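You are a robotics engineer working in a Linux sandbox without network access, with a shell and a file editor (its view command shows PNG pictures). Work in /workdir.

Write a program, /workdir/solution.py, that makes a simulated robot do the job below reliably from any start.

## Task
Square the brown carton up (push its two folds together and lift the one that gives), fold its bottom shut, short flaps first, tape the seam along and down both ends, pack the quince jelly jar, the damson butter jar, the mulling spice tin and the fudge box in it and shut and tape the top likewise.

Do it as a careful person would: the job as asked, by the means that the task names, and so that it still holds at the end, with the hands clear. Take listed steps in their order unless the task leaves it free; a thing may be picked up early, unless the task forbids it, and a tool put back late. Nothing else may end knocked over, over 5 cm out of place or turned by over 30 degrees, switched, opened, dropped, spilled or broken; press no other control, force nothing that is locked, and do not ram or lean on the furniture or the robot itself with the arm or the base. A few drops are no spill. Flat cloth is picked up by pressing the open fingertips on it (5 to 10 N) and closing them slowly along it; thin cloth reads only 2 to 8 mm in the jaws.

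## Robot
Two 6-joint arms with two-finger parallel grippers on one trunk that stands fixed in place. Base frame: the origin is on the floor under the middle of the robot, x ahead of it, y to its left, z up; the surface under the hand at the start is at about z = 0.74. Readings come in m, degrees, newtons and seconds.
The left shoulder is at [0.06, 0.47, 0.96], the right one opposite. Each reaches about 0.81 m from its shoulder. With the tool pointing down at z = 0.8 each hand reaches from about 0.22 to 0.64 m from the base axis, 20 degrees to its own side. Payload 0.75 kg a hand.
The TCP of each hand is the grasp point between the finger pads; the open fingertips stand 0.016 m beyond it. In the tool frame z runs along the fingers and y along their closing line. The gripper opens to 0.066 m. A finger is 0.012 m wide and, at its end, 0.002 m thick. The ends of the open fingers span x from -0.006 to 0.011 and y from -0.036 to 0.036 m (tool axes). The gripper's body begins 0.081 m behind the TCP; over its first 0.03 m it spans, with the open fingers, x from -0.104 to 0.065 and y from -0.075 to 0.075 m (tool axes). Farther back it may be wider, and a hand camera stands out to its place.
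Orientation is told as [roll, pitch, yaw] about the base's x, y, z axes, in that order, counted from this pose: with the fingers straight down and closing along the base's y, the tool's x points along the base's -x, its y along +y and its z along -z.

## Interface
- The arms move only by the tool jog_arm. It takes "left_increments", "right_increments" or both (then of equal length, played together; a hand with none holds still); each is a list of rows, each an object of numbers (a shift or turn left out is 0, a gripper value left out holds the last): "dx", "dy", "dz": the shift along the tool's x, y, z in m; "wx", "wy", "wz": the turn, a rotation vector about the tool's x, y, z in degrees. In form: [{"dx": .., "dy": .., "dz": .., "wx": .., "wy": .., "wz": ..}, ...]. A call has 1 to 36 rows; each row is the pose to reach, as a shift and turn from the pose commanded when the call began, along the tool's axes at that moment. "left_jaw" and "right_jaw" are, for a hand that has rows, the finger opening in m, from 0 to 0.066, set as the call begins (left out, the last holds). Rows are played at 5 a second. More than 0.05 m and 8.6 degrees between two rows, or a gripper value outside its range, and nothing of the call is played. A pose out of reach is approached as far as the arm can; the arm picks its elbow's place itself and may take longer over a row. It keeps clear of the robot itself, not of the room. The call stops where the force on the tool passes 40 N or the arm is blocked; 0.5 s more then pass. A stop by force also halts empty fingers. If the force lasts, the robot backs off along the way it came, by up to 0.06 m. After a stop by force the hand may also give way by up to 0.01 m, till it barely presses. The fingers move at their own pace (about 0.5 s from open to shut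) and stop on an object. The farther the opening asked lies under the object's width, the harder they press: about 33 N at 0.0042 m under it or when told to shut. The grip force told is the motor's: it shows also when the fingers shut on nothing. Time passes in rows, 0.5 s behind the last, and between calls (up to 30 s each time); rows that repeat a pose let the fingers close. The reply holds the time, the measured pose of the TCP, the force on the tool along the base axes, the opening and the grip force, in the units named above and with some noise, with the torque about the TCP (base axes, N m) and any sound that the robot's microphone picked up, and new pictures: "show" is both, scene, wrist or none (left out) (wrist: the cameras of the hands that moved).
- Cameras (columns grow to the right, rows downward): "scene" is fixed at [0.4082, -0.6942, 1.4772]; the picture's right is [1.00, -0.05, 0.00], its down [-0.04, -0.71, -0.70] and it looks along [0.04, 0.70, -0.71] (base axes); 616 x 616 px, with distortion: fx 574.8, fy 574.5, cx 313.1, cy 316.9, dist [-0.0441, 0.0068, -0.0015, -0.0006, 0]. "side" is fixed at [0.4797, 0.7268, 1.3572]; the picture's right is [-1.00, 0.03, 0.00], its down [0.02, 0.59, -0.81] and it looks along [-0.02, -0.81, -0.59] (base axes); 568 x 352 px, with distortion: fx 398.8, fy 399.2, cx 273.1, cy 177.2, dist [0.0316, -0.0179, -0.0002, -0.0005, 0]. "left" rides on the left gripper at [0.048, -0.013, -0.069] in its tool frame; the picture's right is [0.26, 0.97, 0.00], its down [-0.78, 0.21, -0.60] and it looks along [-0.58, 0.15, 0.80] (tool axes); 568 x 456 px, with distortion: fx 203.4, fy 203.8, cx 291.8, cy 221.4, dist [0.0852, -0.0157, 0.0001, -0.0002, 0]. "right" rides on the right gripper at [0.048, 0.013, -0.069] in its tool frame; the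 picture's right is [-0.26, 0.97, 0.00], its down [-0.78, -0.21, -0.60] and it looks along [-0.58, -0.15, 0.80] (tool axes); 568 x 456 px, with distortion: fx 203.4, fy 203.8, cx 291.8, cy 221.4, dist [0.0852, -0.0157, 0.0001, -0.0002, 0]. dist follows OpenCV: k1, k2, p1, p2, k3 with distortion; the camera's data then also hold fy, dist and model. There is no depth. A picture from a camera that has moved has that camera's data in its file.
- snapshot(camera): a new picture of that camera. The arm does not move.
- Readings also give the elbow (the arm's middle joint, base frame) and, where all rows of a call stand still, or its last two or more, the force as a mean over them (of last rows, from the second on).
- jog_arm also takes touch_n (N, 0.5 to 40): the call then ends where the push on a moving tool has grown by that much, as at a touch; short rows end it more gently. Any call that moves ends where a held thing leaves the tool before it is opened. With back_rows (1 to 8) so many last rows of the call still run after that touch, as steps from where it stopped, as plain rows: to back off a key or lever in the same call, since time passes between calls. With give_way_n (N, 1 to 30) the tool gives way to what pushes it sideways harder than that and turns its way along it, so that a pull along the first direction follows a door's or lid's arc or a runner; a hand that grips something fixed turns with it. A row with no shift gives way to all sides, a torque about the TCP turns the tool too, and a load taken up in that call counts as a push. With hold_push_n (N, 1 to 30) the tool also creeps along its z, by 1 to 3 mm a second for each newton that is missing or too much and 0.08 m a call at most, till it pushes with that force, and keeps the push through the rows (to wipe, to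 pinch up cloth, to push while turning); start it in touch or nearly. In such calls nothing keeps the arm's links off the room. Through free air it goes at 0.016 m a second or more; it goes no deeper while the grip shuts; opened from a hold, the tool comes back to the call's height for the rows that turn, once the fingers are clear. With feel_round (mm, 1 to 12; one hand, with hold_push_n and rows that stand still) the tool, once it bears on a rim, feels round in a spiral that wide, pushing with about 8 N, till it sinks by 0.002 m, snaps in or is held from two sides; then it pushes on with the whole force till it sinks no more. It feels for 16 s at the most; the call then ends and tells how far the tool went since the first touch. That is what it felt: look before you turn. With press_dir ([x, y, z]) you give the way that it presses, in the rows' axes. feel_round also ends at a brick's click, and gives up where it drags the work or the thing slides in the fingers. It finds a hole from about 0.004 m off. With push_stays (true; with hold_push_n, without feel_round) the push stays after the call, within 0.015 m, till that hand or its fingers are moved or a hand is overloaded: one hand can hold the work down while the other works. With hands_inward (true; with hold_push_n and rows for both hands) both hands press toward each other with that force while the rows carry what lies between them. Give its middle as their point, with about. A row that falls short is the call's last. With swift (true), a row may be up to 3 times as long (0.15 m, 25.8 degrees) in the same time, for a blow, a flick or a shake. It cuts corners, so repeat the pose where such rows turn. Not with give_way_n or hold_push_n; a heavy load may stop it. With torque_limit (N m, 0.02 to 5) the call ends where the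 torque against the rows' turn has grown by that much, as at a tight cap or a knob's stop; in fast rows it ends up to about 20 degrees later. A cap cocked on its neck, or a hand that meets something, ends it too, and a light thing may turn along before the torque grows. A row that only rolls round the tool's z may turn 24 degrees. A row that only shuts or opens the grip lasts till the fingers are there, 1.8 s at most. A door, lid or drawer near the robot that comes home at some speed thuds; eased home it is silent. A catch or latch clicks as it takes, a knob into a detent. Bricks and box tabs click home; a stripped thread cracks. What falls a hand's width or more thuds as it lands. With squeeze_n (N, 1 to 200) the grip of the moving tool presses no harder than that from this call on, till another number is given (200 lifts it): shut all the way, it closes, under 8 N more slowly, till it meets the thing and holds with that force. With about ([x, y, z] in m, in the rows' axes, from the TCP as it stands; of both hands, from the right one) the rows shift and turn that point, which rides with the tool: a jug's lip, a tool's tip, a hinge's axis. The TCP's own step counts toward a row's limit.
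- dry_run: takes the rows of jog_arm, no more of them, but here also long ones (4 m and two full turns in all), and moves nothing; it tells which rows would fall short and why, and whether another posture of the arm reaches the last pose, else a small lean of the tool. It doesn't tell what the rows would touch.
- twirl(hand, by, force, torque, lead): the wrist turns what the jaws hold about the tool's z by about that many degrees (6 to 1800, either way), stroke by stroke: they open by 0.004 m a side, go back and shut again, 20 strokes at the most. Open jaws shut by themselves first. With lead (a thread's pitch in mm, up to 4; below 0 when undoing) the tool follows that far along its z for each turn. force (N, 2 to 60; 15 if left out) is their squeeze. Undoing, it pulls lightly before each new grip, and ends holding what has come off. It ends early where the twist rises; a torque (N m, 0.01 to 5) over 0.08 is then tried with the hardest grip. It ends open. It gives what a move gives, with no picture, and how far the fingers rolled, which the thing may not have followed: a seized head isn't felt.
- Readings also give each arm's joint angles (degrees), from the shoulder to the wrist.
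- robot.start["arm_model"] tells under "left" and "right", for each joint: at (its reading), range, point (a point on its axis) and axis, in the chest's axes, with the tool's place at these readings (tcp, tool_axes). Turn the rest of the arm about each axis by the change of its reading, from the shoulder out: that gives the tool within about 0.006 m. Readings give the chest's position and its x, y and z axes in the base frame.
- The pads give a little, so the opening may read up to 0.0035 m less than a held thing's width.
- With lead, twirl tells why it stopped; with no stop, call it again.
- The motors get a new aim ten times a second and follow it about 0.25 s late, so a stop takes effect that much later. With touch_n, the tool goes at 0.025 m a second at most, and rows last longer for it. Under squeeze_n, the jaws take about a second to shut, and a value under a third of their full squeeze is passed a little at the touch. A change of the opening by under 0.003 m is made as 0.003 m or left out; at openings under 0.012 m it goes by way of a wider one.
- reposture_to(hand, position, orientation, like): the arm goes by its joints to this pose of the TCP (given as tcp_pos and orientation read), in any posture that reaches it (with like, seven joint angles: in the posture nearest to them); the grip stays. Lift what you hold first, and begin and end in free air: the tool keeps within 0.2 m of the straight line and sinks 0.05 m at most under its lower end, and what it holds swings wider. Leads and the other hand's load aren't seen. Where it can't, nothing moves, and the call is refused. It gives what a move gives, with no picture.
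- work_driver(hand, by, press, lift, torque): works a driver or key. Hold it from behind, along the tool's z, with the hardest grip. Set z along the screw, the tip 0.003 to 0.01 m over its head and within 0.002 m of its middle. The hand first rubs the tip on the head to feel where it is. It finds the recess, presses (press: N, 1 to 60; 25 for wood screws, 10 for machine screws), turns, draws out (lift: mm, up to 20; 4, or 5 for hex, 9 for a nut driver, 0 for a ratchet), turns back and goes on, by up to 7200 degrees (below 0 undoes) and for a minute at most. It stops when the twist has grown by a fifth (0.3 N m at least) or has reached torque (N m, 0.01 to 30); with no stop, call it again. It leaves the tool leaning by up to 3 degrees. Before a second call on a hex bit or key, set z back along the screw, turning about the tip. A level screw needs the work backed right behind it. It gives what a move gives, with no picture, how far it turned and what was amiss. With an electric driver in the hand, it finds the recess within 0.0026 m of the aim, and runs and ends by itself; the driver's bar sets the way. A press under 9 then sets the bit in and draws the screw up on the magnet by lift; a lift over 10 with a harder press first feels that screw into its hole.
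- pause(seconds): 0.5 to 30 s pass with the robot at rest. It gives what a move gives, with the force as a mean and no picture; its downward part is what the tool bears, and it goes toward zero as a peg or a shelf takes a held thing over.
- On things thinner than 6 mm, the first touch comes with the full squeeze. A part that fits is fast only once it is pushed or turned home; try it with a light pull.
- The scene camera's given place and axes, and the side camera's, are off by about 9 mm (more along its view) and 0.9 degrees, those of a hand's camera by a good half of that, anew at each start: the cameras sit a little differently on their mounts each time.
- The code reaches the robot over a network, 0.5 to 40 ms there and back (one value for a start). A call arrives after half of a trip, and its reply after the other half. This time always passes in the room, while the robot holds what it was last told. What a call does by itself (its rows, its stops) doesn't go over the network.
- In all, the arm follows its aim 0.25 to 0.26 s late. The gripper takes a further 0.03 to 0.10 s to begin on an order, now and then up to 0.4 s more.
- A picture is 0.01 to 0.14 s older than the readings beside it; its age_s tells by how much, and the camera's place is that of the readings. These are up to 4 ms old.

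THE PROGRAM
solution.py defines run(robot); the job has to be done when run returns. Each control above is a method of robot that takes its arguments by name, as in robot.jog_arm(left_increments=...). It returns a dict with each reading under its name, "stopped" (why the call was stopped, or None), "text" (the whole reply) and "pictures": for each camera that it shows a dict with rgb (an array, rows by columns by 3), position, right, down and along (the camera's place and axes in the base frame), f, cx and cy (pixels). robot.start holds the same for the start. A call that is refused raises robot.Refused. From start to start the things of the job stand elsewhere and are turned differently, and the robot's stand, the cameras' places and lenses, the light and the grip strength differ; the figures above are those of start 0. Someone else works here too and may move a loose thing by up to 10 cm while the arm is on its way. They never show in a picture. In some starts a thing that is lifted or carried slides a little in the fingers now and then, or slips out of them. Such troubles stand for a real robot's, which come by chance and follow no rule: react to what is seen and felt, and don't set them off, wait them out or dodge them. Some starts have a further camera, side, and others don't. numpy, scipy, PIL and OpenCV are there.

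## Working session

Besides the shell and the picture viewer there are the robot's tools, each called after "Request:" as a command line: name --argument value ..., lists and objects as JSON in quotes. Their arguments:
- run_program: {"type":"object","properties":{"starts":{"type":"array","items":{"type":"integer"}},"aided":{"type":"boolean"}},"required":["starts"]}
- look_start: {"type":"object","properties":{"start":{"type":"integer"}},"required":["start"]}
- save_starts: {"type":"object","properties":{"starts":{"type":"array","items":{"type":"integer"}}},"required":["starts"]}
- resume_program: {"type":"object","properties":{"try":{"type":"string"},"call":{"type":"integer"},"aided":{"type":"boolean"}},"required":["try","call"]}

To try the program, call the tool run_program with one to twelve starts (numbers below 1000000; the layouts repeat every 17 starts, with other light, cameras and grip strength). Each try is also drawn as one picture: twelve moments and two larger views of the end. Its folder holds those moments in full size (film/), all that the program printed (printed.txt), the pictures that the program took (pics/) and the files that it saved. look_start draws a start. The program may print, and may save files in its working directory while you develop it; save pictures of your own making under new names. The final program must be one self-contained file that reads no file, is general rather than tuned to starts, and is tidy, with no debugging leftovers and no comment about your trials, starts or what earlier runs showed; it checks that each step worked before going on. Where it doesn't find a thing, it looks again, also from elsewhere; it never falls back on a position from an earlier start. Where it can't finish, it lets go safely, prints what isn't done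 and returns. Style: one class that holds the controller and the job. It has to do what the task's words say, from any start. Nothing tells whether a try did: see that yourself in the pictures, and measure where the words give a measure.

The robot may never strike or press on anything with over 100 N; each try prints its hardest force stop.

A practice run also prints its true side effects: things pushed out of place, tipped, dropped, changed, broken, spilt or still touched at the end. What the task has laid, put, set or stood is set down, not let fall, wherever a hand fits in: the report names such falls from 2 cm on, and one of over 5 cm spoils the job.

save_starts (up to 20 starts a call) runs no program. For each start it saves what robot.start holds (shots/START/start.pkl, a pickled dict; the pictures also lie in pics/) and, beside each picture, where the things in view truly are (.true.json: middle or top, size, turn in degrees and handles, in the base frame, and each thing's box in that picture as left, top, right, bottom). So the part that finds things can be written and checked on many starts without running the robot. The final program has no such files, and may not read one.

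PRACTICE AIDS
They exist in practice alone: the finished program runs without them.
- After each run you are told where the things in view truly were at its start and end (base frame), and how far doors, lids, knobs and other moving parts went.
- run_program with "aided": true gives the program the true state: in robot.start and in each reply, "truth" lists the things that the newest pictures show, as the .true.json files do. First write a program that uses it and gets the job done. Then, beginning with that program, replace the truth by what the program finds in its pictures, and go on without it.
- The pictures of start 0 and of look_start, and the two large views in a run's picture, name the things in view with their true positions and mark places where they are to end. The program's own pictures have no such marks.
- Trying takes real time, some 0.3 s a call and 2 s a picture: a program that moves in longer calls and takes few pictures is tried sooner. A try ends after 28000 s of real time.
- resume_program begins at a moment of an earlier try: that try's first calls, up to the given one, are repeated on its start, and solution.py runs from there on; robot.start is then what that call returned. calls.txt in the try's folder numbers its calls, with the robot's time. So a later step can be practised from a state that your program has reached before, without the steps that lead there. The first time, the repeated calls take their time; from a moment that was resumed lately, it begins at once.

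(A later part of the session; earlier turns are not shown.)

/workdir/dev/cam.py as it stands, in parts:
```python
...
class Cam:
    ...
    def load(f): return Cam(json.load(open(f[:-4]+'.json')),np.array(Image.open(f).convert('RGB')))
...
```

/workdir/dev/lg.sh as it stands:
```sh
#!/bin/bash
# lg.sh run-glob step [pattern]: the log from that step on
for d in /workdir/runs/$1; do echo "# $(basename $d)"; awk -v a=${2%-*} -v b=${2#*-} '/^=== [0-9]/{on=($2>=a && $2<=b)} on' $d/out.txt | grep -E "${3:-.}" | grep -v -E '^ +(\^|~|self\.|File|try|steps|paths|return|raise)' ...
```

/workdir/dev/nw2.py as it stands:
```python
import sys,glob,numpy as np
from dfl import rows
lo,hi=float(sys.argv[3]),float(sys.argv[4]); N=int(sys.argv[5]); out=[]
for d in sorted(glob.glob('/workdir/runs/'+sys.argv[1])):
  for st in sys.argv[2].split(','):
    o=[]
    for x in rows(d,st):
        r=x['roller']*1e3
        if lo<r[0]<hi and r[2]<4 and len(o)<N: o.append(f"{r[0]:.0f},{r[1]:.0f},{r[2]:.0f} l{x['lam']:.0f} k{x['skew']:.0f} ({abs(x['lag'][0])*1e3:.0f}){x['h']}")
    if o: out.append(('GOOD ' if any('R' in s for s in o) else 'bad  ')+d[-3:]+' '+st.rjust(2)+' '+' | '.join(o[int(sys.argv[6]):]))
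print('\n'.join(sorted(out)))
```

```bash
cd /workdir/dev; python3 dfl.py "060_start10[23]" 5,16 0 70 | cut -c1-170
```

```text
# _start102 5
 0     141,-8,44 l13 sk2 sd2 | defl   -2,1,-3 g   2,-2,-4 | rotlag   -0,0,1 lag   1,-0,-3 w21.8 tq 19,-11,8 
 1    143,-5,-47 l14 sk2 sd1 | defl   -2,1,-3 g   2,-1,-2 | rotlag  0,-0,-0 lag    1,-2,7 w21.8 tq -29,18,6 
 2    132,-8,-49 l21 sk-1 sd-0 | defl   4,-0,-3 g   2,-0,-1 | rotlag   2,0,-2 lag   14,-8,4 w22.6 tq 57,-20,-44 
 3      55,-1,17 l12 sk1 sd-1 | defl   -1,0,-1 g   2,-2,-2 | rotlag  2,-2,-1 lag   0,-3,22 w21.6 tq -23,28,-5 RRR
 5      54,-1,17 l12 sk1 sd-1 | defl   -1,0,-2 g   2,-2,-2 | rotlag  2,-2,-1 lag  -1,-3,22 w21.6 tq -12,18,-5 R
 7     -13,-2,17 l12 sk-1 sd-2 | defl     1,1,1 g   1,-2,-2 | rotlag  2,-2,-1 lag   1,-3,24 w21.6 tq -11,12,-6 R
 8     -88,-3,17 l15 sk-1 sd-2 | defl    1,1,-0 g   2,-2,-2 | rotlag  2,-3,-1 lag   3,-4,23 w21.6 tq -1,42,-18 RR
 9    -100,-4,17 l16 sk2 sd-1 | defl   -1,2,-2 g   2,-2,-2 | rotlag  2,-3,-1 lag   4,-2,23 w21.6 tq 2,36,-17 R
10    -108,-1,17 l16 sk-1 sd-2 | defl     1,2,1 g   1,-2,-2 | rotlag  2,-3,-1 lag   3,-3,23 w21.6 tq 6,34,-22 
11     -126,-6,8 l15 sk-2 sd-1 | defl     1,2,0 g   2,-2,-2 | rotlag   1,-2,0 lag  -1,-4,15 w21.6 tq -14,-35,16 
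12   -125,-11,-9 l29 sk-1 sd2 | defl   -0,2,-0 g   2,-3,-2 | rotlag  -0,-0,0 lag   -0,2,-2 w21.6 tq -43,-26,37 
13   -125,-8,-18 l42 sk-2 sd0 | defl    -2,2,3 g   3,-3,-0 | rotlag  -1,-0,2 lag   -4,0,-1 w22.1 tq -83,-18,66 
14   -125,-7,-33 l58 sk-2 sd-1 | defl    -4,2,5 g    3,-3,0 | rotlag  -0,-1,2 lag    -6,0,0 w23.0 tq -106,-21,81 R
15   -126,-6,-52 l58 sk-2 sd-1 | defl    -4,2,5 g   3,-3,-0 | rotlag  -0,-1,2 lag   -7,1,-0 w23.0 tq -116,-4,77 R
16   -125,-7,-70 l59 sk-3 sd-1 | defl    -4,3,6 g    3,-3,0 | rotlag  -0,-1,2 lag    -7,1,1 w23.0 tq -66,30,79 
18   -136,-6,-68 l35 sk-2 sd0 | defl    -4,2,6 g   2,-3,-1 | rotlag   0,-1,0 lag    -2,2,2 w23.0 tq -4,6,25 
19   -170,-3,-44 l31 sk1 sd0 | defl   -4,-0,2 g   4,-3,-1 | rotlag  0,-0,-0 lag     2,1,1 w22.3 tq -24,-31,15 
20   -28,-174,75 l13 sk1 sd0 | defl   -2,-0,1 g    5,-2,1 | rotlag  -0,0,-0 lag    0,2,-3 w22.1 tq 20,-12,10 S
# _start102 16
 0      142,4,42 l14 sk-0 sd-1 | defl     1,1,1 g   2,-2,-4 | rotlag   -0,0,0 lag    0,1,-2 w21.8 tq -23,22,6 
 1     145,4,-57 l14 sk0 sd-1 | defl    1,1,-0 g   1,-2,-4 | rotlag    0,0,0 lag    2,1,-1 w21.8 tq -33,8,14 
 2     129,2,-49 l19 sk2 sd-1 | defl    2,1,-3 g   2,-1,-4 | rotlag  2,-0,-2 lag   15,-2,4 w22.1 tq 47,-4,-40 
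 3      60,10,11 l12 sk-0 sd-3 | defl    1,1,-0 g   2,-2,-4 | rotlag  1,-2,-1 lag    3,1,16 w21.8 tq -17,32,-2 RR
 6      58,10,11 l12 sk1 sd-3 | defl    0,1,-1 g   2,-2,-4 | rotlag  1,-2,-1 lag    2,0,16 w21.8 tq 2,15,-8 R
 7       -9,2,11 l12 sk1 sd-3 | defl    0,2,-1 g   2,-2,-4 | rotlag  1,-3,-1 lag    4,1,20 w21.8 tq -6,30,-2 R
 8     -94,-5,11 l13 sk1 sd0 | defl    0,5,-1 g   0,-2,-4 | rotlag  1,-3,-1 lag    2,5,18 w21.8 tq -8,-20,-6 RR
 9    -101,-4,11 l16 sk-0 sd-0 | defl    1,5,-0 g  -0,-3,-4 | rotlag  1,-3,-1 lag    4,5,17 w21.8 tq 6,-17,-25 
10    -107,-7,11 l17 sk2 sd1 | defl   -0,5,-2 g   0,-2,-4 | rotlag  1,-3,-2 lag    5,5,17 w21.8 tq 10,-33,-23 
11   -126,-12,-2 l14 sk-0 sd2 | defl    0,5,-1 g  -0,-2,-4 | rotlag   0,-1,0 lag     1,4,3 w21.8 tq -18,-31,1 
12   -123,-15,-9 l30 sk-1 sd2 | defl    0,4,-0 g   0,-3,-3 | rotlag    0,0,0 lag    1,1,-1 w21.8 tq -44,-14,34 
13  -124,-17,-16 l43 sk-3 sd1 | defl    -1,6,3 g   1,-3,-2 | rotlag  -0,-0,2 lag   -3,1,-0 w22.1 tq -86,-10,66 
14  -126,-27,-30 l58 sk-8 sd-1 | defl   -2,10,7 g   0,-3,-1 | rotlag  -0,-1,2 lag    -5,0,2 w22.8 tq -85,-7,66 
15  -126,-31,-48 l59 sk-10 sd-2 | defl   -1,11,8 g   1,-3,-2 | rotlag   0,-1,1 lag   -5,-1,2 w22.8 tq -80,-1,58 
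16  -126,-30,-68 l59 sk-10 sd-2 | defl   -1,11,8 g   1,-2,-2 | rotlag   0,-1,1 lag    -5,0,2 w22.8 tq -23,42,51 
18  -133,-31,-65 l36 sk-9 sd3 | defl   -1,11,7 g   0,-3,-2 | rotlag   1,-1,0 lag    -0,0,2 w22.8 tq 15,-2,16 
19  -178,-16,-44 l30 sk-4 sd1 | defl    -1,6,5 g   1,-3,-3 | rotlag   0,-0,0 lag    -1,1,2 w22.6 tq -30,-33,14 
20   -28,-177,78 l12 sk1 sd-0 | defl    -3,2,2 g   3,-3,-3 | rotlag  0,-0,-0 lag     2,2,0 w22.1 tq 2,-19,8 S
# _start103 5
 0     146,-0,46 l14 sk-0 sd-0 | defl     1,0,0 g   2,-2,-7 | rotlag    0,0,0 lag     2,1,0 w21.7 tq -19,-10,25 
 1     145,3,-52 l14 sk1 sd-1 | defl    0,0,-0 g   2,-2,-6 | rotlag  0,-0,-0 lag     0,0,3 w21.7 tq -34,19,10 
 2    130,-3,-47 l20 sk-1 sd-1 | defl    3,0,-0 g   2,-1,-6 | rotlag  2,-0,-2 lag   14,-6,6 w22.0 tq 51,-14,-45 
 3      61,-2,15 l13 sk0 sd-0 | defl    1,3,-1 g   1,-2,-6 | rotlag  2,-2,-1 lag   2,-1,19 w21.7 tq -24,22,-7 RR
 7      -9,-2,15 l13 sk2 sd0 | defl   -1,5,-2 g  -1,-2,-5 | rotlag  2,-3,-1 lag   1,-2,23 w21.7 tq -17,33,-14 R
 8     -92,-1,15 l14 sk1 sd-0 | defl   -0,6,-0 g  -2,-2,-4 | rotlag  1,-3,-1 lag   3,-2,23 w21.7 tq -8,36,-15 RR
 9    -102,-0,15 l16 sk-1 sd-0 | defl    1,6,-0 g  -2,-2,-4 | rotlag  1,-3,-1 lag   3,-1,23 w21.7 tq 5,17,-15 
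10    -108,-0,15 l16 sk1 sd0 | defl   -0,6,-1 g  -2,-2,-4 | rotlag  1,-3,-1 lag   3,-2,22 w21.7 tq 16,-36,-21 
11     -124,-6,7 l15 sk-1 sd1 | defl    0,6,-0 g  -2,-3,-4 | rotlag   1,-2,0 lag   1,-4,15 w21.7 tq -13,-35,22 
12   -125,-8,-10 l29 sk-2 sd3 | defl    -0,6,0 g  -2,-3,-3 | rotlag   -0,0,0 lag   -1,1,-1 w21.7 tq -45,-29,44 
13   -124,-5,-19 l43 sk-3 sd1 | defl    -2,6,2 g  -2,-3,-2 | rotlag  -1,-0,2 lag   -5,1,-2 w22.0 tq -99,-13,81 R
14   -125,-4,-31 l58 sk-4 sd-1 | defl    -3,7,5 g  -2,-3,-1 | rotlag  -0,-1,2 lag    -8,1,1 w23.2 tq -110,-17,85 
15   -125,-4,-50 l59 sk-4 sd-1 | defl    -3,7,6 g  -3,-2,-1 | rotlag  -0,-1,2 lag    -8,1,1 w23.2 tq -102,-16,82 R
16   -124,-5,-67 l60 sk-5 sd-1 | defl    -3,8,6 g  -3,-3,-1 | rotlag  -0,-1,2 lag    -9,1,2 w23.2 tq -37,36,70 
18   -134,-6,-65 l36 sk-4 sd1 | defl    -3,7,6 g  -3,-3,-2 | rotlag   0,-1,0 lag   -4,-0,4 w23.2 tq 1,-0,28 
19    -170,1,-43 l30 sk1 sd1 | defl    -4,3,2 g  -2,-4,-2 | rotlag  0,-0,-0 lag     2,1,2 w22.8 tq -28,-28,16 
20   -32,-171,75 l11 sk3 sd1 | defl    -5,3,1 g   1,-2,-5 | rotlag   -0,0,0 lag    1,2,-3 w22.4 tq 17,-13,10 S
# _start103 16
 0     141,-6,42 l13 sk3 sd2 | defl   -4,2,-4 g   7,-2,-3 | rotlag   -0,0,0 lag    0,2,-2 w22.0 tq -32,24,12 
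 1    144,-6,-57 l14 sk3 sd2 | defl   -4,2,-4 g   7,-3,-3 | rotlag  -0,0,-0 lag    0,1,-1 w22.0 tq -34,19,6 
 2    130,-6,-51 l20 sk0 sd1 | defl    1,2,-4 g   6,-1,-2 | rotlag  2,-0,-2 lag   13,-3,3 w22.0 tq 27,25,-41 
 3       65,2,12 l13 sk-1 sd-1 | defl    1,2,-2 g   6,-2,-2 | rotlag  1,-2,-1 lag   4,-0,18 w21.7 tq -15,30,-6 RR
 7      -10,2,11 l12 sk1 sd-1 | defl   -0,5,-1 g   5,-2,-1 | rotlag  1,-3,-1 lag    3,1,22 w21.7 tq -11,45,-11 R
 8     -90,-1,12 l13 sk1 sd0 | defl   -1,6,-1 g   3,-2,-1 | rotlag  1,-3,-1 lag    5,0,21 w21.7 tq 7,-26,-18 RR
 9     -101,0,11 l15 sk3 sd1 | defl   -2,6,-2 g   4,-2,-0 | rotlag  1,-3,-2 lag    5,4,20 w21.7 tq 16,-19,-31 
10     -105,4,11 l17 sk1 sd0 | defl    1,6,-1 g   4,-2,-0 | rotlag  1,-3,-2 lag    5,5,20 w21.7 tq 18,-19,-38 
11    -124,-4,-2 l15 sk1 sd2 | defl   -0,6,-2 g   3,-2,-1 | rotlag  0,-1,-0 lag     1,4,5 w21.7 tq -17,-33,9 
12  -125,-10,-12 l29 sk-0 sd3 | defl   -2,6,-1 g    4,-1,0 | rotlag    0,0,1 lag    1,1,-1 w21.7 tq -44,-6,40 
13   -125,-8,-20 l42 sk-3 sd1 | defl    -3,6,3 g    4,-1,1 | rotlag  -0,-0,2 lag    -3,0,1 w22.0 tq -89,-5,65 
14  -126,-13,-35 l57 sk-5 sd-0 | defl    -4,9,6 g    3,-1,1 | rotlag  -0,-1,2 lag    -5,1,2 w22.8 tq -93,-8,73 R
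15  -125,-17,-52 l58 sk-8 sd-1 | defl   -2,11,7 g    3,-1,2 | rotlag  -0,-1,2 lag    -5,0,3 w22.8 tq -80,10,62 
16  -126,-18,-73 l58 sk-8 sd-1 | defl   -3,11,7 g    3,-1,1 | rotlag  -0,-0,2 lag    -4,1,2 w22.8 tq -31,30,61 
18  -138,-18,-69 l34 sk-6 sd3 | defl   -3,10,6 g    4,-1,1 | rotlag   1,-0,0 lag    -1,1,4 w22.8 tq 12,-1,21 
19  -184,-21,-46 l27 sk-7 sd4 | defl   -2,11,7 g    3,-2,2 | rotlag  0,-0,-0 lag    1,-1,3 w22.8 tq -12,-19,16 
20   -33,-168,78 l10 sk0 sd-1 | defl    -4,2,3 g   6,-1,-1 | rotlag   0,0,-0 lag     2,1,1 w22.0 tq 3,-32,9 S
```

```bash
cd /workdir/dev; cat > mv.py <<'EOF'
"mv.py runs name : when did the thing move"
import sys,glob,pickle,numpy as np
for d in sorted(glob.glob('/workdir/runs/'+sys.argv[1])):
    L=pickle.load(open(d+'/log.pkl','rb')); last=None; at=None
    for l in L:
        at=l.get('at',at)
        for t in l['L'].get('truth',[]):
            if sys.argv[2] in t['name']:
                c=np.array(t['centre'])
                if last is None: print(d[-9:],t['name'],t)
                elif np.abs(c-last).max()>.0015: print('  ',l['n'],at,np.round((c-last)*1000),t['tilt'],t['yaw'])
                else: continue
                last=c
EOF
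python3 mv.py 060_start115 leaflet; python3 mv.py 060_start111 fudge | head -40; W=220 ./lg.sh "060_start111" 9-9 | head -50
```

```text
_start115 carton leaflet {'name': 'carton leaflet', 'centre': [0.642, -0.181, 0.873], 'size': [0.42, 0.193, 0.265], 'yaw': -88.0, 'tilt': 0, 'foot_top_z': [0.74, 1.005]}
_start111 fudge box {'name': 'fudge box', 'centre': [0.422, 0.242, 0.766], 'size': [0.052, 0.078, 0.036], 'yaw': 96.0, 'tilt': 0, 'foot_top_z': [0.748, 0.784]}
   247 ('pick', 1442) [-4.  1.  0.] 0 100.0
   260 ('pick', 1442) [ 0. -3.  0.] 0 99.0
   261 ('pick', 1443) [ -3.   2. 160.] 0 99.0
   262 ('shift_sideways', 1422) [0. 0. 2.] 0 99.0
   264 ('shift_sideways', 1425) [ 1. -1.  2.] 0 99.0
   269 ('place', 1466) [ -67. -143.   10.] 10 4.0
   274 ('place', 1468) [  62. -157. -110.] 23 6.0
   275 ('place', 1469) [  1.  -1. -44.] 23 5.0
   276 ('place', 1470) [  6.   0. -21.] 0 5.0
   283 ('shift_sideways', 1424) [ -1. -31.   0.] 0 5.0
   301 ('shift_sideways', 1424) [ 0. 29.  0.] 0 5.0
   321 ('shift_sideways', 1424) [  0. -37.   0.] 0 5.0
   339 ('shift_sideways', 1424) [ 0. 38.  0.] 0 5.0
   388 ('slide_to_top_place', 1512) [  27. -124.    0.] 0 -27.0
# 060_start111
=== 9 pack the fudge box call=236 W=1506
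[237] pick:1437(348,-122,792) A1 t90 sk-1 F0 L-55 N0 R-55 |l e=[-1 -1 1] F=[2 -2 6] w=66
 refine#29 fud[425 240]ERR[3 -2]0 1.11
[241] pick:1439(348,-122,792) A1 t90 sk-1 F0 L-55 N0 R-55 |l e=[0 -1 2] F=[1 -1 6] w=66
 refine#30 fud[424 239]ERR[2 -3]-2 0.97
[245] pick:1441(348,-122,792) A1 t90 sk-1 F0 L-55 N0 R-55 |l e=[1 0 1] F=[3 -1 5] w=66
[246] pick:1442(348,-122,792) A1 t90 sk-1 F0 L-55 N0 R-55 |l e=[-1 1 -1] F=[0 -1 5] w=50
[248] pick:1443(348,-122,792) A1 t90 sk-1 F0 L-55 N0 R-55 |r e=[0 0 0] F=[-1 0 -8] w=66
[248] pick:1443(348,-122,792) A1 t90 sk-1 F0 L-55 N0 R-55 |l e=[0 0 0] F=[-3 3 0] w=14
 RETRY the fudge box slipped out of the fingers
[249] back_off:916(348,-122,792) A1 t90 sk-1 F0 L-55 N0 R-55 |l e=[0 0 0] F=[-5 4 -2] w=66
[250] back_off:917(348,-122,792) A1 t90 sk-1 F0 L-55 N0 R-55 |l e=[1 -2 5] F=[0 0 -8] w=66
[251] pick:1437(348,-122,792) A1 t90 sk-1 F0 L-55 N0 R-55 |l e=[2 -3 8] F=[1 -1 5] w=66
 refine#31 fud[420 241]ERR[2 -2]-1 0.89
[255] pick:1439(348,-122,792) A1 t90 sk-1 F0 L-55 N0 R-55 |l e=[3 -3 9] F=[2 -1 5] w=66
 refine#32 fud[420 241]ERR[2 -2]-1 0.93
[259] pick:1441(348,-122,792) A1 t90 sk-1 F0 L-55 N0 R-55 |l e=[6 -2 9] F=[2 -2 5] w=66
[260] pick:1442(348,-122,792) A1 t90 sk-1 F0 L-55 N0 R-55 |l e=[4 -2 7] F=[-2 2 3] w=50
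[261] pick:1443(348,-122,792) A1 t90 sk-1 F0 L-55 N0 R-55 |l e=[1 -1 3] F=[2 0 -9] w=50 fud[415 242 926]t0
[262] shift_sideways:1422(348,-122,792) A1 t90 sk-1 F0 N0 R-55 |r e=[5 0 5] F=[-8 -3 6] w=66 fud[415 242 928]t0
[263] shift_sideways:1424(348,-46,792) A0 t90 sk-1 F0 N0 R-55 |r e=[5 0 5] F=[-9 -6 6] w=66 fud[416 241 929]t0
[264] shift_sideways:1425(348,-46,792) A0 t90 sk-1 F0 L-55 N0 R-55 |r e=[3 1 1] F=[1 0 -9] w=66 fud[416 241 930]t0
 see#33 ag[37 66 4 62] 0.8s [346 -48] A0 sk-2 fl[0 -56 -2 -58] ERR[-2 -2 0 0][0 -1 -2 -3]
[269] place:1466(348,-46,792) A0 t90 sk-1 F0 L-55 N0 R-55 |l e=[1 0 7] F=[-8 10 -2] w=50 fud[349 98 940]t10
 see#34 ag[37 62 1 68] 0.6s [346 -48] A0 sk-2 fl[0 -56 -2 -58] ERR[-2 -2 0 0][0 -1 -2 -3]
[274] place:1468(348,-46,792) A0 t90 sk-1 F0 L-55 N0 R-55 |l e=[3 -1 10] F=[-10 19 0] w=50 fud[411 -59 830]t23
[275] place:1469(348,-46,792) A0 t90 sk-1 F0 L-55 R-55 |l e=[4 -2 11] F=[-10 20 1] w=50 fud[412 -60 786]t23
[276] place:1470(347,-47,792) A0 t90 sk-1 F0 L-55 R-55 |l e=[3 -2 10] F=[2 -4 0] w=63
[277] place:1471(347,-47,792) A0 t90 sk-1 F0 L-55 N0 R-55 |l e=[1 -1 6] F=[12 -12 1] w=63
 see#35 ag[35 64 41 66] 0.7s [345 -48] A0 sk-2 fl[0 -56 -2 -57] ERR[-2 -1 0 0][0 -1 -2 -2] fud[73 -11 17]t0
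```

```bash
cd /workdir/dev; W=260 ./lg.sh "060_*" 13-13 "see#" | awk '/^#/{print;n=0;next}{n++; if(n==2)print}' | sed -E 's/.*ERR//' | paste - - 
```

```text
# 060_start102	[-1 2 0 0][1 -3 0 0] fud[67 -15 20]t2 spi[-6 -35 22]t3 qui[-2 28 33]t2 dam[-64 1 37]t2
# 060_start103	[1 1 1 0][2 -2 0 -1] fud[62 -17 18]t0 spi[-3 -34 21]t0 qui[-4 31 32]t0 dam[-65 1 36]t0
# 060_start104	[-3 0 0 0][2 -1 -1 -1] fud[64 -19 17]t0 spi[-3 -32 21]t0 qui[-2 34 32]t0 dam[-62 2 35]t0
# 060_start105	[-4 -3 0 0][1 -2 0 -2] fud[65 -7 17]t0 spi[-2 -21 20]t0 qui[-3 36 31]t0 dam[-63 7 35]t0
# 060_start106	[0 -2 -1 0][1 -2 0 0] fud[65 -15 17]t0 spi[-3 -31 21]t0 qui[-6 33 32]t0 dam[-67 5 35]t0
# 060_start107	[4 -1 0 0][1 -1 -1 -2] fud[60 -14 17]t0 spi[-9 -30 21]t0 qui[-11 36 32]t0 dam[-71 5 35]t0
# 060_start109	[-4 2 0 0][1 -2 1 -2] fud[67 -16 18]t0 spi[-3 -33 21]t1 qui[-6 32 32]t1 dam[-62 5 36]t0
# 060_start111	[-2 -2 0 0][1 -2 0 -2] fud[72 -11 17]t0 spi[1 -30 21]t0 qui[0 36 32]t0 dam[-54 2 35]t0
# 060_start113	[-4 -1 0 0][0 -2 -3 -1] fud[65 -13 18]t1 spi[-2 -32 21]t1 qui[-2 33 32]t1 dam[-61 5 36]t1
# 060_start115	[-1 -1 -1 -1][1 -2 0 0] fud[63 -12 17]t0 spi[-6 -30 21]t0 qui[-9 37 32]t0 dam[-66 7 35]t0
# 060_start117	[-2 0 0 0][1 -2 0 -2] fud[66 -16 17]t0 spi[-2 -36 21]t0 qui[0 30 32]t0 dam[-65 3 35]t0
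# 060_start118	[-1 -1 0 0][1 -2 -1 -2] fud[63 -16 17]t0 spi[-4 -35 21]t0 qui[-5 33 32]t0 dam[-65 2 35]t0
```

```bash
cd /workdir/dev; python3 - <<'EOF'
import pickle,numpy as np
L=pickle.load(open('/workdir/runs/060_start115/log.pkl','rb'))
last=None
for l in L:
    for t in l['L'].get('truth',[]):
        if 'leaflet' in t['name']:
            k=(tuple(t['centre']),t['yaw'],t['tilt'])
            if k!=last: print(l['n'],l.get('at'),k)
            last=k; n=l['n']
print(n,len(L))
EOF
ls /workdir/runs/060_start115; grep -n -i leaflet /workdir/runs/060_start115/*.txt | cut -c1-300 | head; grep "===" /workdir/runs/060_start115/out.txt
```

```text
95 ('fold_short_flaps', 1138) ((0.642, -0.181, 0.873), -88.0, 0)
469 469
calls.txt
film
film.png
log.pkl
looks.pkl
out.txt
pics
printed.txt
solution.py
states.pkl
sums.pkl
=== 0 find the things call=0 t=0.0 W=0
=== 1 square the carton up call=13 t=15.2 W=78
=== 2 stand it bottom up call=60 t=76.2 W=327
=== 3 fold the bottom shut call=90 t=114.2 W=493
=== 4 fetch the tape gun call=140 t=167.7 W=765
=== 5 lay the tape call=155 t=203.2 W=944
=== 6 put the gun back call=180 t=241.1 W=1119
=== 7 turn it over call=187 t=258.6 W=1183
=== 8 spread the top flaps call=221 t=304.3 W=1354
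=== 9 pack the fudge box call=240 t=326.6 W=1440
=== 10 pack the tin call=271 t=365.3 W=1604
=== 11 pack the quince jar call=295 t=391.2 W=1710
=== 12 pack the damson jar call=319 t=411.8 W=1799
=== 13 slide the carton call=357 t=451.4 W=1948
=== 14 fold the top shut call=369 t=464.1 W=2000
=== 15 fetch the tape gun call=416 t=521.8 W=2279
=== 16 lay the tape call=431 t=557.3 W=2503
=== 17 put the gun back call=456 t=595.3 W=2695
=== 18 finish call=463 t=612.4 W=2749
=== END 622.3
```

```bash
cd /workdir/dev; python3 - <<'EOF'
import json,glob
for k in range(17):
    T={}
    for f in glob.glob(f'/workdir/shots/{k}/pics/*.true.json'):
        for t in json.load(open(f))['things']: T[t['name']]=t
    l=T.get('carton leaflet'); c=T['brown carton']
    print(k,c['centre'],c['yaw'],l and (l['centre'],l['yaw'],l['size']), [n for n in T if 'brown' not in n and 'leaflet' not in n][4:] if k==0 else '')
EOF
W=200 ./lg.sh "060_start115" 1-3 | head -75
```

```text
0 [0.47, -0.14, 0.742] -90.0 None []
1 [0.42, -0.14, 0.742] -90.0 None 
2 [0.47, -0.19, 0.742] -90.0 None 
3 [0.37, -0.19, 0.742] -90.0 ([0.688, -0.175, 0.873], -90.0, [0.42, 0.193, 0.265]) 
4 [0.37, -0.04, 0.742] -90.0 ([0.696, -0.008, 0.873], -107.0, [0.42, 0.193, 0.265]) 
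5 [0.42, -0.14, 0.742] -90.0 None 
6 [0.37, -0.14, 0.742] -90.0 None 
7 [0.47, -0.09, 0.742] -90.0 None 
8 [0.42, -0.14, 0.742] -90.0 None 
9 [0.37, -0.19, 0.742] -90.0 None 
10 [0.37, -0.24, 0.742] -90.0 None 
11 [0.42, -0.04, 0.742] -90.0 None 
12 [0.37, -0.19, 0.742] -90.0 ([0.695, -0.234, 0.873], -98.0, [0.42, 0.193, 0.265]) 
13 [0.37, -0.24, 0.742] -90.0 ([0.636, -0.181, 0.873], -89.0, [0.42, 0.193, 0.265]) 
14 [0.47, -0.14, 0.742] -90.0 None 
15 [0.37, -0.09, 0.742] -90.0 None 
16 [0.37, -0.19, 0.742] -90.0 None 
# 060_start115
=== 1 square the carton up call=13 W=78
[14] centre_carton:950 C(370,-240,742) y-90 t0 th2 |r e=[0 -2 0] F=[-9 -4 3] w=66
[15] centre_carton:951 C(370,-240,742) y-90 t0 th2 |r e=[0 0 0] F=[4 0 6] w=66
[16] centre_carton:952 C(370,-240,742) y-90 t0 th2 |r e=[-1 0 -1] F=[0 -1 6] w=66
[17] centre_carton:952 C(370,-240,742) y-90 t0 th2 |r e=[-1 0 -1] F=[-2 -1 6] w=66
[18] centre_carton:952 C(371,-239,742) y-90 t0 th2 |r e=[0 1 2] F=[-6 -3 14] w=65
[19] centre_carton:952 C(372,-239,742) y-90 t0 th2 |r e=[2 1 6] F=[-8 -4 22] w=65
[20] centre_carton:953 C(406,-215,742) y-88 t0 th2 |r e=[6 -1 9] F=[-10 -7 20] w=65
[21] centre_carton:955 C(405,-216,742) y-88 t0 th2 |r e=[1 1 -3] F=[2 1 -7] w=66
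 see#3 ag[163 126 55 104] 8.6s [407 -211] A1 sk-88 ERR[2 5 -1 0]
[26] push_folds:981 C(405,-216,742) y-88 t0 th2 |l e=[-1 5 1] F=[-10 16 2] w=0 |r e=[1 2 -2] F=[0 1 6] w=0
 see#4 ag[137 114 54 33] 0.9s [406 -213] A1 sk-88 ERR[1 3 -1 0]
[31] push_folds:983 C(405,-216,742) y-88 t0 th2 |l e=[-1 1 0] F=[-10 16 5] w=0 |r e=[1 1 3] F=[2 -2 5] w=0
[32] push_folds:984 C(405,-216,742) y-88 t0 th2 |l e=[0 0 2] F=[-7 12 5] w=0 |r e=[1 1 2] F=[1 0 6] w=0
[33] push_folds:984 C(405,-216,742) y-88 t0 th2 |l e=[-1 0 1] F=[-9 13 6] w=0 |r e=[0 0 0] F=[-2 2 6] w=0
[34] push_folds:984 C(405,-216,742) y-88 t0 th2 |l e=[-1 0 1] F=[-10 14 6] w=0 |r e=[-1 1 0] F=[-8 4 6] w=0
[35] push_folds:984 C(405,-216,742) y-88 t0 th2 |l e=[-1 0 0] F=[-10 16 6] w=0 |r e=[-1 0 1] F=[-8 3 6] w=0
[36] push_folds:984 C(405,-216,742) y-88 t0 th2 |l e=[0 -1 3] F=[-12 17 8] w=0 |r e=[0 -1 2] F=[-12 2 13] w=0
[37] push_folds:984 C(405,-216,742) y-88 t0 th2 |l e=[1 -2 7] F=[-12 20 12] w=0 |r e=[0 -1 6] F=[-20 5 26] w=0
[38] push_folds:988 C(405,-216,742) y-88 t0 th2 |l e=[-1 1 -1] F=[-2 2 -8] w=0 |r e=[0 0 0] F=[-1 1 -2] w=0
[39] push_folds:989 C(405,-217,742) y-88 t0 th2 |l e=[0 2 1] F=[-13 20 6] w=0 |r e=[2 -2 0] F=[8 -4 -6] w=0
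[40] push_folds:991 C(406,-218,742) y-88 t0 th2 |r e=[2 -5 0] F=[9 -7 -7] w=0
[41] push_folds:991 C(406,-217,742) y-88 t0 th2 |r e=[2 -6 0] F=[10 -9 -5] w=0
[42] push_folds:991 C(406,-217,742) y-88 t0 th2 |r e=[3 -11 0] F=[11 -13 -7] w=0
[43] push_folds:991 C(407,-216,742) y-88 t0 th2 |r e=[4 -16 0] F=[11 -19 -6] w=0
[44] push_folds:991 C(408,-215,742) y-88 t0 th2 |r e=[5 -21 0] F=[10 -24 -8] w=0
[45] push_folds:991 C(410,-214,742) y-88 t0 th2 |r e=[7 -25 1] F=[7 -29 -5] w=0
[46] push_folds:1003 C(412,-213,742) y-88 t0 th30 |r e=[3 -12 0] F=[-1 -11 -6] w=0
[47] raise_walls:1035 C(410,-213,744) y-87 t1 th70 |l e=[2 7 -12] F=[-2 7 -9] w=0 |r e=[3 -5 2] F=[-10 -8 2] w=0
[48] raise_walls:1035 C(410,-254,758) y-86 t8 th91 |l e=[3 3 -9] F=[15 -20 -11] w=0 |r e=[4 -4 7] F=[-12 -8 11] w=0
[49] raise_walls:1035 C(413,-256,742) y-85 t0 th119 |l e=[1 2 -4] F=[9 -12 -10] w=0 |r e=[2 8 9] F=[7 9 9] w=0
[50] raise_walls:1037 C(413,-257,742) y-85 t0 th124 |l e=[0 0 -4] F=[10 -16 -11] w=0 |r e=[2 5 10] F=[-1 3 11] w=0
[51] raise_walls:1037 C(413,-266,742) y-84 t0 th132 |l e=[0 0 -3] F=[10 -14 -11] w=0 |r e=[2 2 2] F=[1 3 8] w=0
[52] raise_walls:1037 C(414,-265,742) y-85 t0 th135 |l e=[1 1 -6] F=[10 -14 -11] w=0 |r e=[2 -3 1] F=[-9 -8 6] w=0
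[53] raise_walls:1037 C(417,-257,742) y-84 t0 th135 |l e=[2 3 -6] F=[11 -14 -12] w=0 |r e=[5 -3 7] F=[-12 -11 14] w=0
[54] raise_walls:1042 C(414,-263,742) y-85 t0 th80 |l e=[-1 0 1] F=[-8 13 6] w=0 |r e=[2 1 0] F=[-11 2 -1] w=0
[55] square_up:964 C(414,-263,742) y-85 t0 th80 |l e=[-2 2 -1] F=[8 -11 -6] w=0 |r e=[1 0 -3] F=[3 0 -8] w=0
[56] square_up:965 C(414,-263,742) y-85 t0 th80 |l e=[1 1 -5] F=[-3 8 -9] w=0 |r e=[1 4 -4] F=[11 -2 3] w=0
 see#5 ag[88 104 70 63] 0.7s [412 -261] A4 sk-11 ERR[-2 2 -1 0]
=== 2 stand it bottom up call=60 W=327
[61] stand_up:1051 C(414,-263,742) y-85 t0 th80 |r e=[0 -1 -2] F=[2 11 1] w=66
 see#6 ag[103 108 69 43] 0.7s [411 -262] A5 sk-11 ERR[-3 1 0 0]
[66] stand_up:1053 C(414,-263,742) y-85 t0 th80 |r e=[0 1 -1] F=[-6 -7 3] w=66
[67] stand_up:1055 C(420,-261,742) y-86 t0 th78 |r e=[0 2 0] F=[-5 -5 8] w=66
[68] stand_up:1056 C(413,-261,752) y-86 t5 th78 |r e=[2 2 0] F=[-4 -3 6] w=3
[69] stand_up:1057 C(411,-261,823) y-86 t5 th78 |r e=[0 2 -5] F=[-2 0 -13] w=3
[70] stand_up:1065(364,-104,910) A-22 t88 sk14 F0 L1 N0 R0 |l e=[-1 0 1] F=[3 13 -3] w=0 |r e=[0 1 11] F=[3 3 5] w=3
[71] stand_up:1068(365,-103,875) A-22 t87 sk13 F0 L1 N0 R0 |r e=[1 1 9] F=[4 3 5] w=3
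[72] stand_up:1069(364,-103,869) A-22 t88 sk13 F0 L1 N0 R0 |r e=[1 1 8] F=[-1 -2 3] w=3
[73] stand_up:1069(362,-105,866) A-22 t90 sk13 F0 L1 N0 R0 |r e=[1 1 5] F=[3 4 5] w=3
[74] stand_up:1069(363,-105,866) A-22 t90 sk13 F0 L1 N0 R0 |r e=[1 1 6] F=[4 5 11] w=3
[75] stand_up:1069(363,-104,867) A-22 t90 sk13 F0 L2 N0 R0 |r e=[1 2 9] F=[11 14 18] w=3
[76] stand_up:1070(364,-103,867) A-22 t90 sk13 F0 L2 N0 R0 |r e=[0 1 4] F=[5 6 0] w=3
 see#7 ag[82 88 50 17] 0.6s [360 -102] A-22 sk14 fl[1 0 0 0] ERR[-3 1 0 1][1 -2 0 0]
[81] shear_square:1086(364,-103,867) A-22 t90 sk13 F0 L2 N0 R0 |l e=[-1 2 0] F=[-2 18 0] w=0
[82] shear_square:1088(390,-114,866) A-22 t90 sk-9 F0 L2 N1 R0 |l e=[-4 1 -1] F=[-5 19 0] w=0
[83] shear_square:1089(390,-114,866) A-22 t90 sk-9 F0 L2 N1 R0 |l e=[1 0 -3] F=[3 -21 -1] w=0
[84] shear_square:1090(390,-114,866) A-22 t90 sk-9 F0 L2 N1 R0 |l e=[0 -1 -5] F=[0 -18 0] w=40
 see#8 ag[63 65 49 25] 0.8s [388 -114] A-22 sk-9 fl[0 0 3 0] ERR[-2 0 0 0][0 -2 2 0]
[89] stand_up:1075(384,-110,866) A-20 t90 sk2 F0 L1 N1 R0 |r e=[0 2 4] F=[14 17 4] w=50
[90] stand_up:1077(384,-110,866) A-20 t90 sk2 F0 L1 N1 R0 |r e=[1 2 -4] F=[12 13 3] w=50
=== 3 fold the bottom shut call=90 W=493
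 see#9 ag[116 70 52 87] 1.0s [383 -110] A-21 sk2 fl[0 0 5 0] ERR[-1 0 -1 0][0 -1 4 0]
[95] short:1138(384,-110,866) A-20 t90 sk2 F0 L1 N1 R0 |l e=[1 0 -4] F=[-2 -15 -1] w=40 |r e=[0 1 1] F=[-14 -12 -4] w=66
 see#10 ag[98 64 49 0] 0.8s [382 -111] A-21 sk2 fl[0 0 -2 0] ERR[-2 0 -1 0][0 -1 -2 0]
[100] short:1141(364,-103,866) A-20 t90 sk3 F108 L-2 N1 R0 |l e=[-3 -2 -1] F=[-3 10 2] w=40 |r e=[2 -2 7] F=[16 12 5] w=65
[101] short:1143(390,-120,866) A-19 t90 sk2 F102 L-1 N87 R0 |l e=[0 -5 20] F=[1 -9 14] w=40
[102] short:1144(391,-120,866) A-19 t90 sk2 F59 L-1 N101 R0 |r e=[1 -1 3] F=[-18 -14 -8] w=66
 see#11 ag[87 77 15 24] 1.0s [389 -119] A-19 sk2 fl[58 0 100 0] ERR[-2 0 0 0][-1 1 -2 0]
[107] short:1149(391,-120,866) A-19 t90 sk2 F59 L-1 N104 R0 |r e=[2 1 -3] F=[17 15 4] w=66
[108] short:1150(386,-126,866) A-21 t90 sk1 F107 L-1 N106 R-5 |r e=[4 0 3] F=[11 11 5] w=66
[109] short:1152(385,-126,866) A-21 t90 sk2 F108 L-1 N84 R-6 |l e=[-1 0 -3] F=[2 -19 -1] w=40
[110] meet_left_flap:1178(385,-126,866) A-21 t90 sk1 F108 L-1 N84 R-6 |l e=[0 0 -1] F=[1 -15 -5] w=50
 see#12 ag[77 56 11 14] 0.9s [383 -125] A-22 sk1 fl[106 0 92 0] ERR[-2 1 -1 -1][-3 1 8 6]
```

```bash
cd /workdir/dev; python3 nw2.py "060_*" 5,16 -150 -110 9 1 | cut -c1-260
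```

```text
GOOD 102  5 -125,-8,-18 l42 k-2 (4) | -125,-7,-33 l58 k-2 (6)R | -126,-6,-52 l58 k-2 (7)R | -125,-7,-70 l59 k-3 (7) | -124,-10,-70 l45 k-3 (3) | -136,-6,-68 l35 k-2 (2)
GOOD 103  5 -124,-5,-19 l43 k-3 (5)R | -125,-4,-31 l58 k-4 (8) | -125,-4,-50 l59 k-4 (8)R | -124,-5,-67 l60 k-5 (9) | -126,-8,-66 l45 k-4 (3) | -134,-6,-65 l36 k-4 (4)
GOOD 103 16 -125,-10,-12 l29 k-0 (1) | -125,-8,-20 l42 k-3 (3) | -126,-13,-35 l57 k-5 (5)R | -125,-17,-52 l58 k-8 (5) | -126,-18,-73 l58 k-8 (4) | -127,-17,-71 l44 k-8 (1) | -138,-18,-69 l34 k-6 (1)
GOOD 104 16 -124,-13,-12 l30 k0 (1) | -124,-10,-21 l43 k0 (5) | -125,-8,-34 l58 k-0 (9)R | -124,-8,-50 l60 k-0 (10)R | -124,-8,-69 l60 k-0 (10)SR | -125,-10,-70 l45 k-1 (5) | -135,-9,-70 l35 k-1 (3)
GOOD 106  5 -126,-12,-22 l42 k-2 (5) | -125,-8,-36 l58 k-2 (10)R | -124,-6,-51 l59 k-3 (10)R | -124,-6,-70 l59 k-3 (11) | -124,-8,-72 l45 k-4 (5) | -136,-8,-68 l35 k-3 (6)
GOOD 106 16 -125,-14,-13 l30 k-2 (1) | -124,-12,-20 l44 k-2 (5) | -125,-10,-35 l58 k-1 (9)R | -126,-7,-51 l59 k-1 (10)R | -126,-8,-69 l60 k-1 (10)SR | -125,-8,-69 l45 k-1 (5) | -132,-10,-68 l36 k-1 (4)
GOOD 109  5 -125,-12,-20 l43 k-3 (6)R | -126,-12,-35 l58 k-4 (8) | -126,-10,-52 l58 k-4 (8)R | -126,-11,-71 l59 k-4 (8) | -125,-13,-70 l45 k-5 (3) | -138,-15,-69 l35 k-4 (5)
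GOOD 111  5 -127,3,-21 l42 k1 (5)R | -125,1,-34 l58 k-1 (8) | -124,1,-49 l59 k-1 (8)R | -125,2,-69 l59 k-1 (9) | -124,-2,-67 l45 k-2 (4) | -134,-3,-67 l35 k-2 (4)
GOOD 111 16 -125,-4,-8 l29 k1 (0) | -124,-2,-16 l43 k1 (5)R | -125,1,-28 l58 k2 (9)R | -125,2,-44 l60 k2 (10)R | -126,4,-62 l60 k2 (11)SR | -126,1,-64 l45 k1 (6) | -127,-1,-61 l37 k2 (2)S
GOOD 113  5 -126,-10,-16 l43 k-3 (5) | -126,-12,-31 l57 k-6 (6)R | -127,-14,-51 l58 k-7 (6)R | -127,-15,-69 l59 k-7 (6) | -126,-19,-66 l44 k-8 (2) | -138,-18,-68 l35 k-8 (3)
GOOD 115  5 -125,-11,-19 l41 k-2 (5) | -127,-19,-38 l56 k-10 (6)R | -127,-19,-54 l56 k-11 (6) | -127,-17,-73 l57 k-10 (6) | -128,-22,-69 l43 k-11 (4) | -142,-20,-68 l33 k-11 (5)
GOOD 117  5 -124,-1,-17 l43 k1 (4) | -125,-1,-35 l58 k0 (6)R | -125,-1,-51 l59 k0 (7)R | -125,-1,-70 l59 k0 (7) | -125,-3,-69 l45 k-0 (3) | -135,-4,-70 l36 k-1 (4)
GOOD 118  5 -125,-18,-10 l30 k-2 (1) | -126,-13,-17 l43 k-2 (5) | -125,-12,-32 l58 k-3 (8)R | -125,-11,-47 l59 k-2 (8)R | -124,-9,-66 l60 k-2 (9) | -125,-13,-66 l45 k-3 (4) | -133,-12,-65 l35 k-1 (3)
bad  102 16 -123,-15,-9 l30 k-1 (1) | -124,-17,-16 l43 k-3 (3) | -126,-27,-30 l58 k-8 (5) | -126,-31,-48 l59 k-10 (5) | -126,-30,-68 l59 k-10 (5) | -126,-30,-65 l45 k-10 (1) | -133,-31,-65 l36 k-9 (0)
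bad  104  5 -124,-16,-21 l43 k-2 (3) | -126,-15,-36 l58 k-4 (7) | -127,-13,-54 l58 k-5 (8) | -126,-14,-75 l58 k-5 (9) | -125,-22,-72 l45 k-6 (4) | -139,-15,-72 l35 k-6 (5)
bad  105  5 -124,-7,-20 l41 k-3 (1) | -124,-7,-35 l56 k-5 (4) | -126,-10,-56 l56 k-6 (3) | -125,-9,-74 l56 k-7 (3) | -128,-10,-71 l42 k-6 (1) | -143,-11,-70 l32 k-5 (3)
bad  105 16 -135,-11,-15 l26 k0 (1) | -124,-9,-20 l42 k-0 (2) | -124,-11,-37 l56 k-1 (3) | -125,-12,-57 l56 k-1 (3) | -125,-10,-74 l57 k-1 (4) | -128,-13,-74 l42 k-2 (0) | -142,-12,-75 l32 k-2 (1)
bad  107  5 -124,-11,-15 l44 k-4 (2) | -127,-19,-37 l58 k-8 (3) | -126,-15,-54 l59 k-8 (3) | -127,-19,-73 l59 k-9 (3) | -129,-20,-68 l45 k-9 (0) | -139,-21,-70 l35 k-8 (0)
bad  107 16 -124,-12,-12 l30 k-1 (0) | -124,-12,-20 l43 k-3 (5) | -126,-19,-38 l58 k-8 (6) | -126,-24,-56 l58 k-10 (5) | -127,-26,-75 l58 k-11 (5) | -126,-26,-70 l45 k-11 (1) | -138,-26,-70 l34 k-11 (0)
bad  109 16 -126,-20,-12 l29 k-1 (1) | -125,-18,-21 l42 k-3 (4) | -126,-29,-37 l57 k-9 (5) | -127,-28,-50 l58 k-9 (6) | -127,-28,-72 l58 k-9 (6) | -127,-30,-69 l44 k-10 (2) | -139,-31,-68 l34 k-10 (1)
bad  113 16 -125,-15,-11 l29 k-1 (0) | -124,-15,-16 l43 k-3 (5) | -126,-22,-31 l57 k-9 (5) | -125,-26,-48 l59 k-10 (5) | -126,-27,-69 l59 k-10 (5) | -127,-28,-64 l45 k-11 (1) | -138,-27,-65 l34 k-11 (1)
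bad  115 16 -125,-15,-9 l29 k-0 (0) | -124,-17,-18 l42 k-3 (3) | -126,-22,-33 l57 k-8 (5) | -125,-24,-49 l58 k-9 (5) | -126,-27,-70 l58 k-10 (5) | -128,-28,-67 l44 k-11 (2) | -134,-29,-66 l35 k-10 (1)
bad  117 16 -125,-11,-9 l30 k-1 (0) | -125,-11,-18 l42 k-3 (3) | -126,-19,-34 l57 k-9 (4) | -125,-21,-49 l59 k-10 (5) | -127,-22,-71 l58 k-10 (5) | -128,-23,-70 l44 k-11 (1) | -138,-22,-70 l34 k-10 (1)
bad  118 16 -124,-16,-9 l30 k-1 (1) | -124,-17,-16 l44 k-2 (5) | -125,-23,-32 l58 k-7 (6) | -127,-27,-50 l59 k-8 (6) | -126,-27,-67 l59 k-9 (6) | -127,-29,-66 l45 k-9 (1) | -135,-28,-67 l35 k-9 (1)
```

```bash
cd /workdir/dev; grep -h "heard" /workdir/runs/060_start10[24]/calls.txt | head -5; python3 - <<'EOF'
import pickle
L=pickle.load(open('/workdir/runs/060_start102/log.pkl','rb'))
s=set()
for l in L:
    t=l['L'].get('text','')
    for x in t.splitlines():
        if 'heard' in x: s.add(x)
print(s)
print([l['L']['text'] for l in L if 'snap' in l['L'].get('text','')][0][:1500])
print({t['name'] for l in L for t in l['L'].get('truth',[])})
EOF
```

```text
{'heard: rip', 'heard: rip, rip, rip', 'heard: rip, rip', 'heard: snap'}
time: 251.8
left_tcp_pos: [0.3079, 0.029, 1.1281]
left_orientation: [-2.6, -41.3, -52.0]
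left_wrist_force: [1.1, 0.1, -7.5]
left_ft_torque: [-0.31, -0.09, -0.06]
left_grip_width: 0.0396
left_grasp_force: 0.0
left_joint angles: [62.3, 3.1, 0.0, 82.8, -5.3, 53.1, 10.9]
left_elbow: [0.0951, 0.403, 1.2559]
right_tcp_pos: [0.3297, -0.27, 1.1936]
right_orientation: [-20.9, -39.7, 85.6]
right_wrist_force: [-7.3, -2.0, -12.9]
right_ft_torque: [0.13, -0.13, -0.17]
right_grip_width: 0.0221
right_grasp_force: 30.1
right_joint angles: [24.6, -26.4, 0.0, 100.6, 22.2, 67.5, -54.8]
right_elbow: [-0.0129, -0.5031, 1.2551]
left joints allow a turn about the tool's z of: [180.0, -160.0]
right joints allow a turn about the tool's z of: [230.0, -120.0]
chest position: [0.0, 0.0, 0.96]
chest axes: [[1.0, 0.0, -0.0001], [0.0, 1.0, 0.0], [0.0001, 0.0, 1.0]]
heard: snap
{'fudge box', 'mulling spice tin', 'brown carton left bottom flap', 'quince jelly jar', 'brown carton left top flap', 'brown carton right top flap', 'preserves board', 'brown carton right bottom flap', 'damson butter jar', 'carton leaflet', 'brown carton back bottom flap', 'brown carton front bottom flap', 'brown carton inside', 'brown carton front top flap', 'brown carton back wall', 'brown carton', 'brown carton right wall', 'red tape gun', 'brown carton left wall', 'brown carton back top flap'}
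```

```bash
cd /workdir/dev; python3 - <<'EOF'
import pickle,glob,numpy as np
for d in sorted(glob.glob('/workdir/runs/06[01]_*')):
    L=pickle.load(open(d+'/log.pkl','rb')); at=None; last={}
    for i,l in enumerate(L):
        if l['L'].get('stopped'): print(d[-9:],l['n'],[x.get('at') for x in L[i:i+3]],l['L']['stopped'][:150])
        for t in l['L'].get('truth',[]):
            n=t['name']
            if n in ('fudge box','mulling spice tin','quince jelly jar','damson butter jar','red tape gun','preserves board'):
                c=np.array(t['centre'])
                if n in last and np.abs(c-last[n]).max()>.012 and abs(c[2]-last[n][2])<.002 and t['foot_top_z'][0]<.7495 and (c[1]>.08 or c[1]<-.3) and (last[n][1]>.08 or last[n][1]<-.3): print(d[-9:],'MOVED',n,l['n'],l.get('at'),np.round((c-last[n])*1000))
                last[n]=c
EOF
grep -c RETRY /workdir/runs/06*/out.txt | tr '\n' ' '
```

```text
_start111 247 [None, ('pick', 1443), ('back_off', 916)] stopped in row 5 (left hand): the held thing left the tool; the commanded pose is now the measured one
/workdir/runs/060_start102/out.txt:0 /workdir/runs/060_start103/out.txt:0 /workdir/runs/060_start104/out.txt:0 /workdir/runs/060_start105/out.txt:0 /workdir/runs/060_start106/out.txt:0 /workdir/runs/060_start107/out.txt:0 /workdir/runs/060_start109/out.txt:0 /workdir/runs/060_start111/out.txt:1 /workdir/runs/060_start113/out.txt:0 /workdir/runs/060_start115/out.txt:0 /workdir/runs/060_start117/out.txt:0 /workdir/runs/060_start118/out.txt:0 /workdir/runs/061_start10/out.txt:0 /workdir/runs/061_start12/out.txt:0 /workdir/runs/061_start14/out.txt:0 /workdir/runs/061_start3/out.txt:0 /workdir/runs/061_start6/out.txt:0 /workdir/runs/061_start8/out.txt:0 
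```

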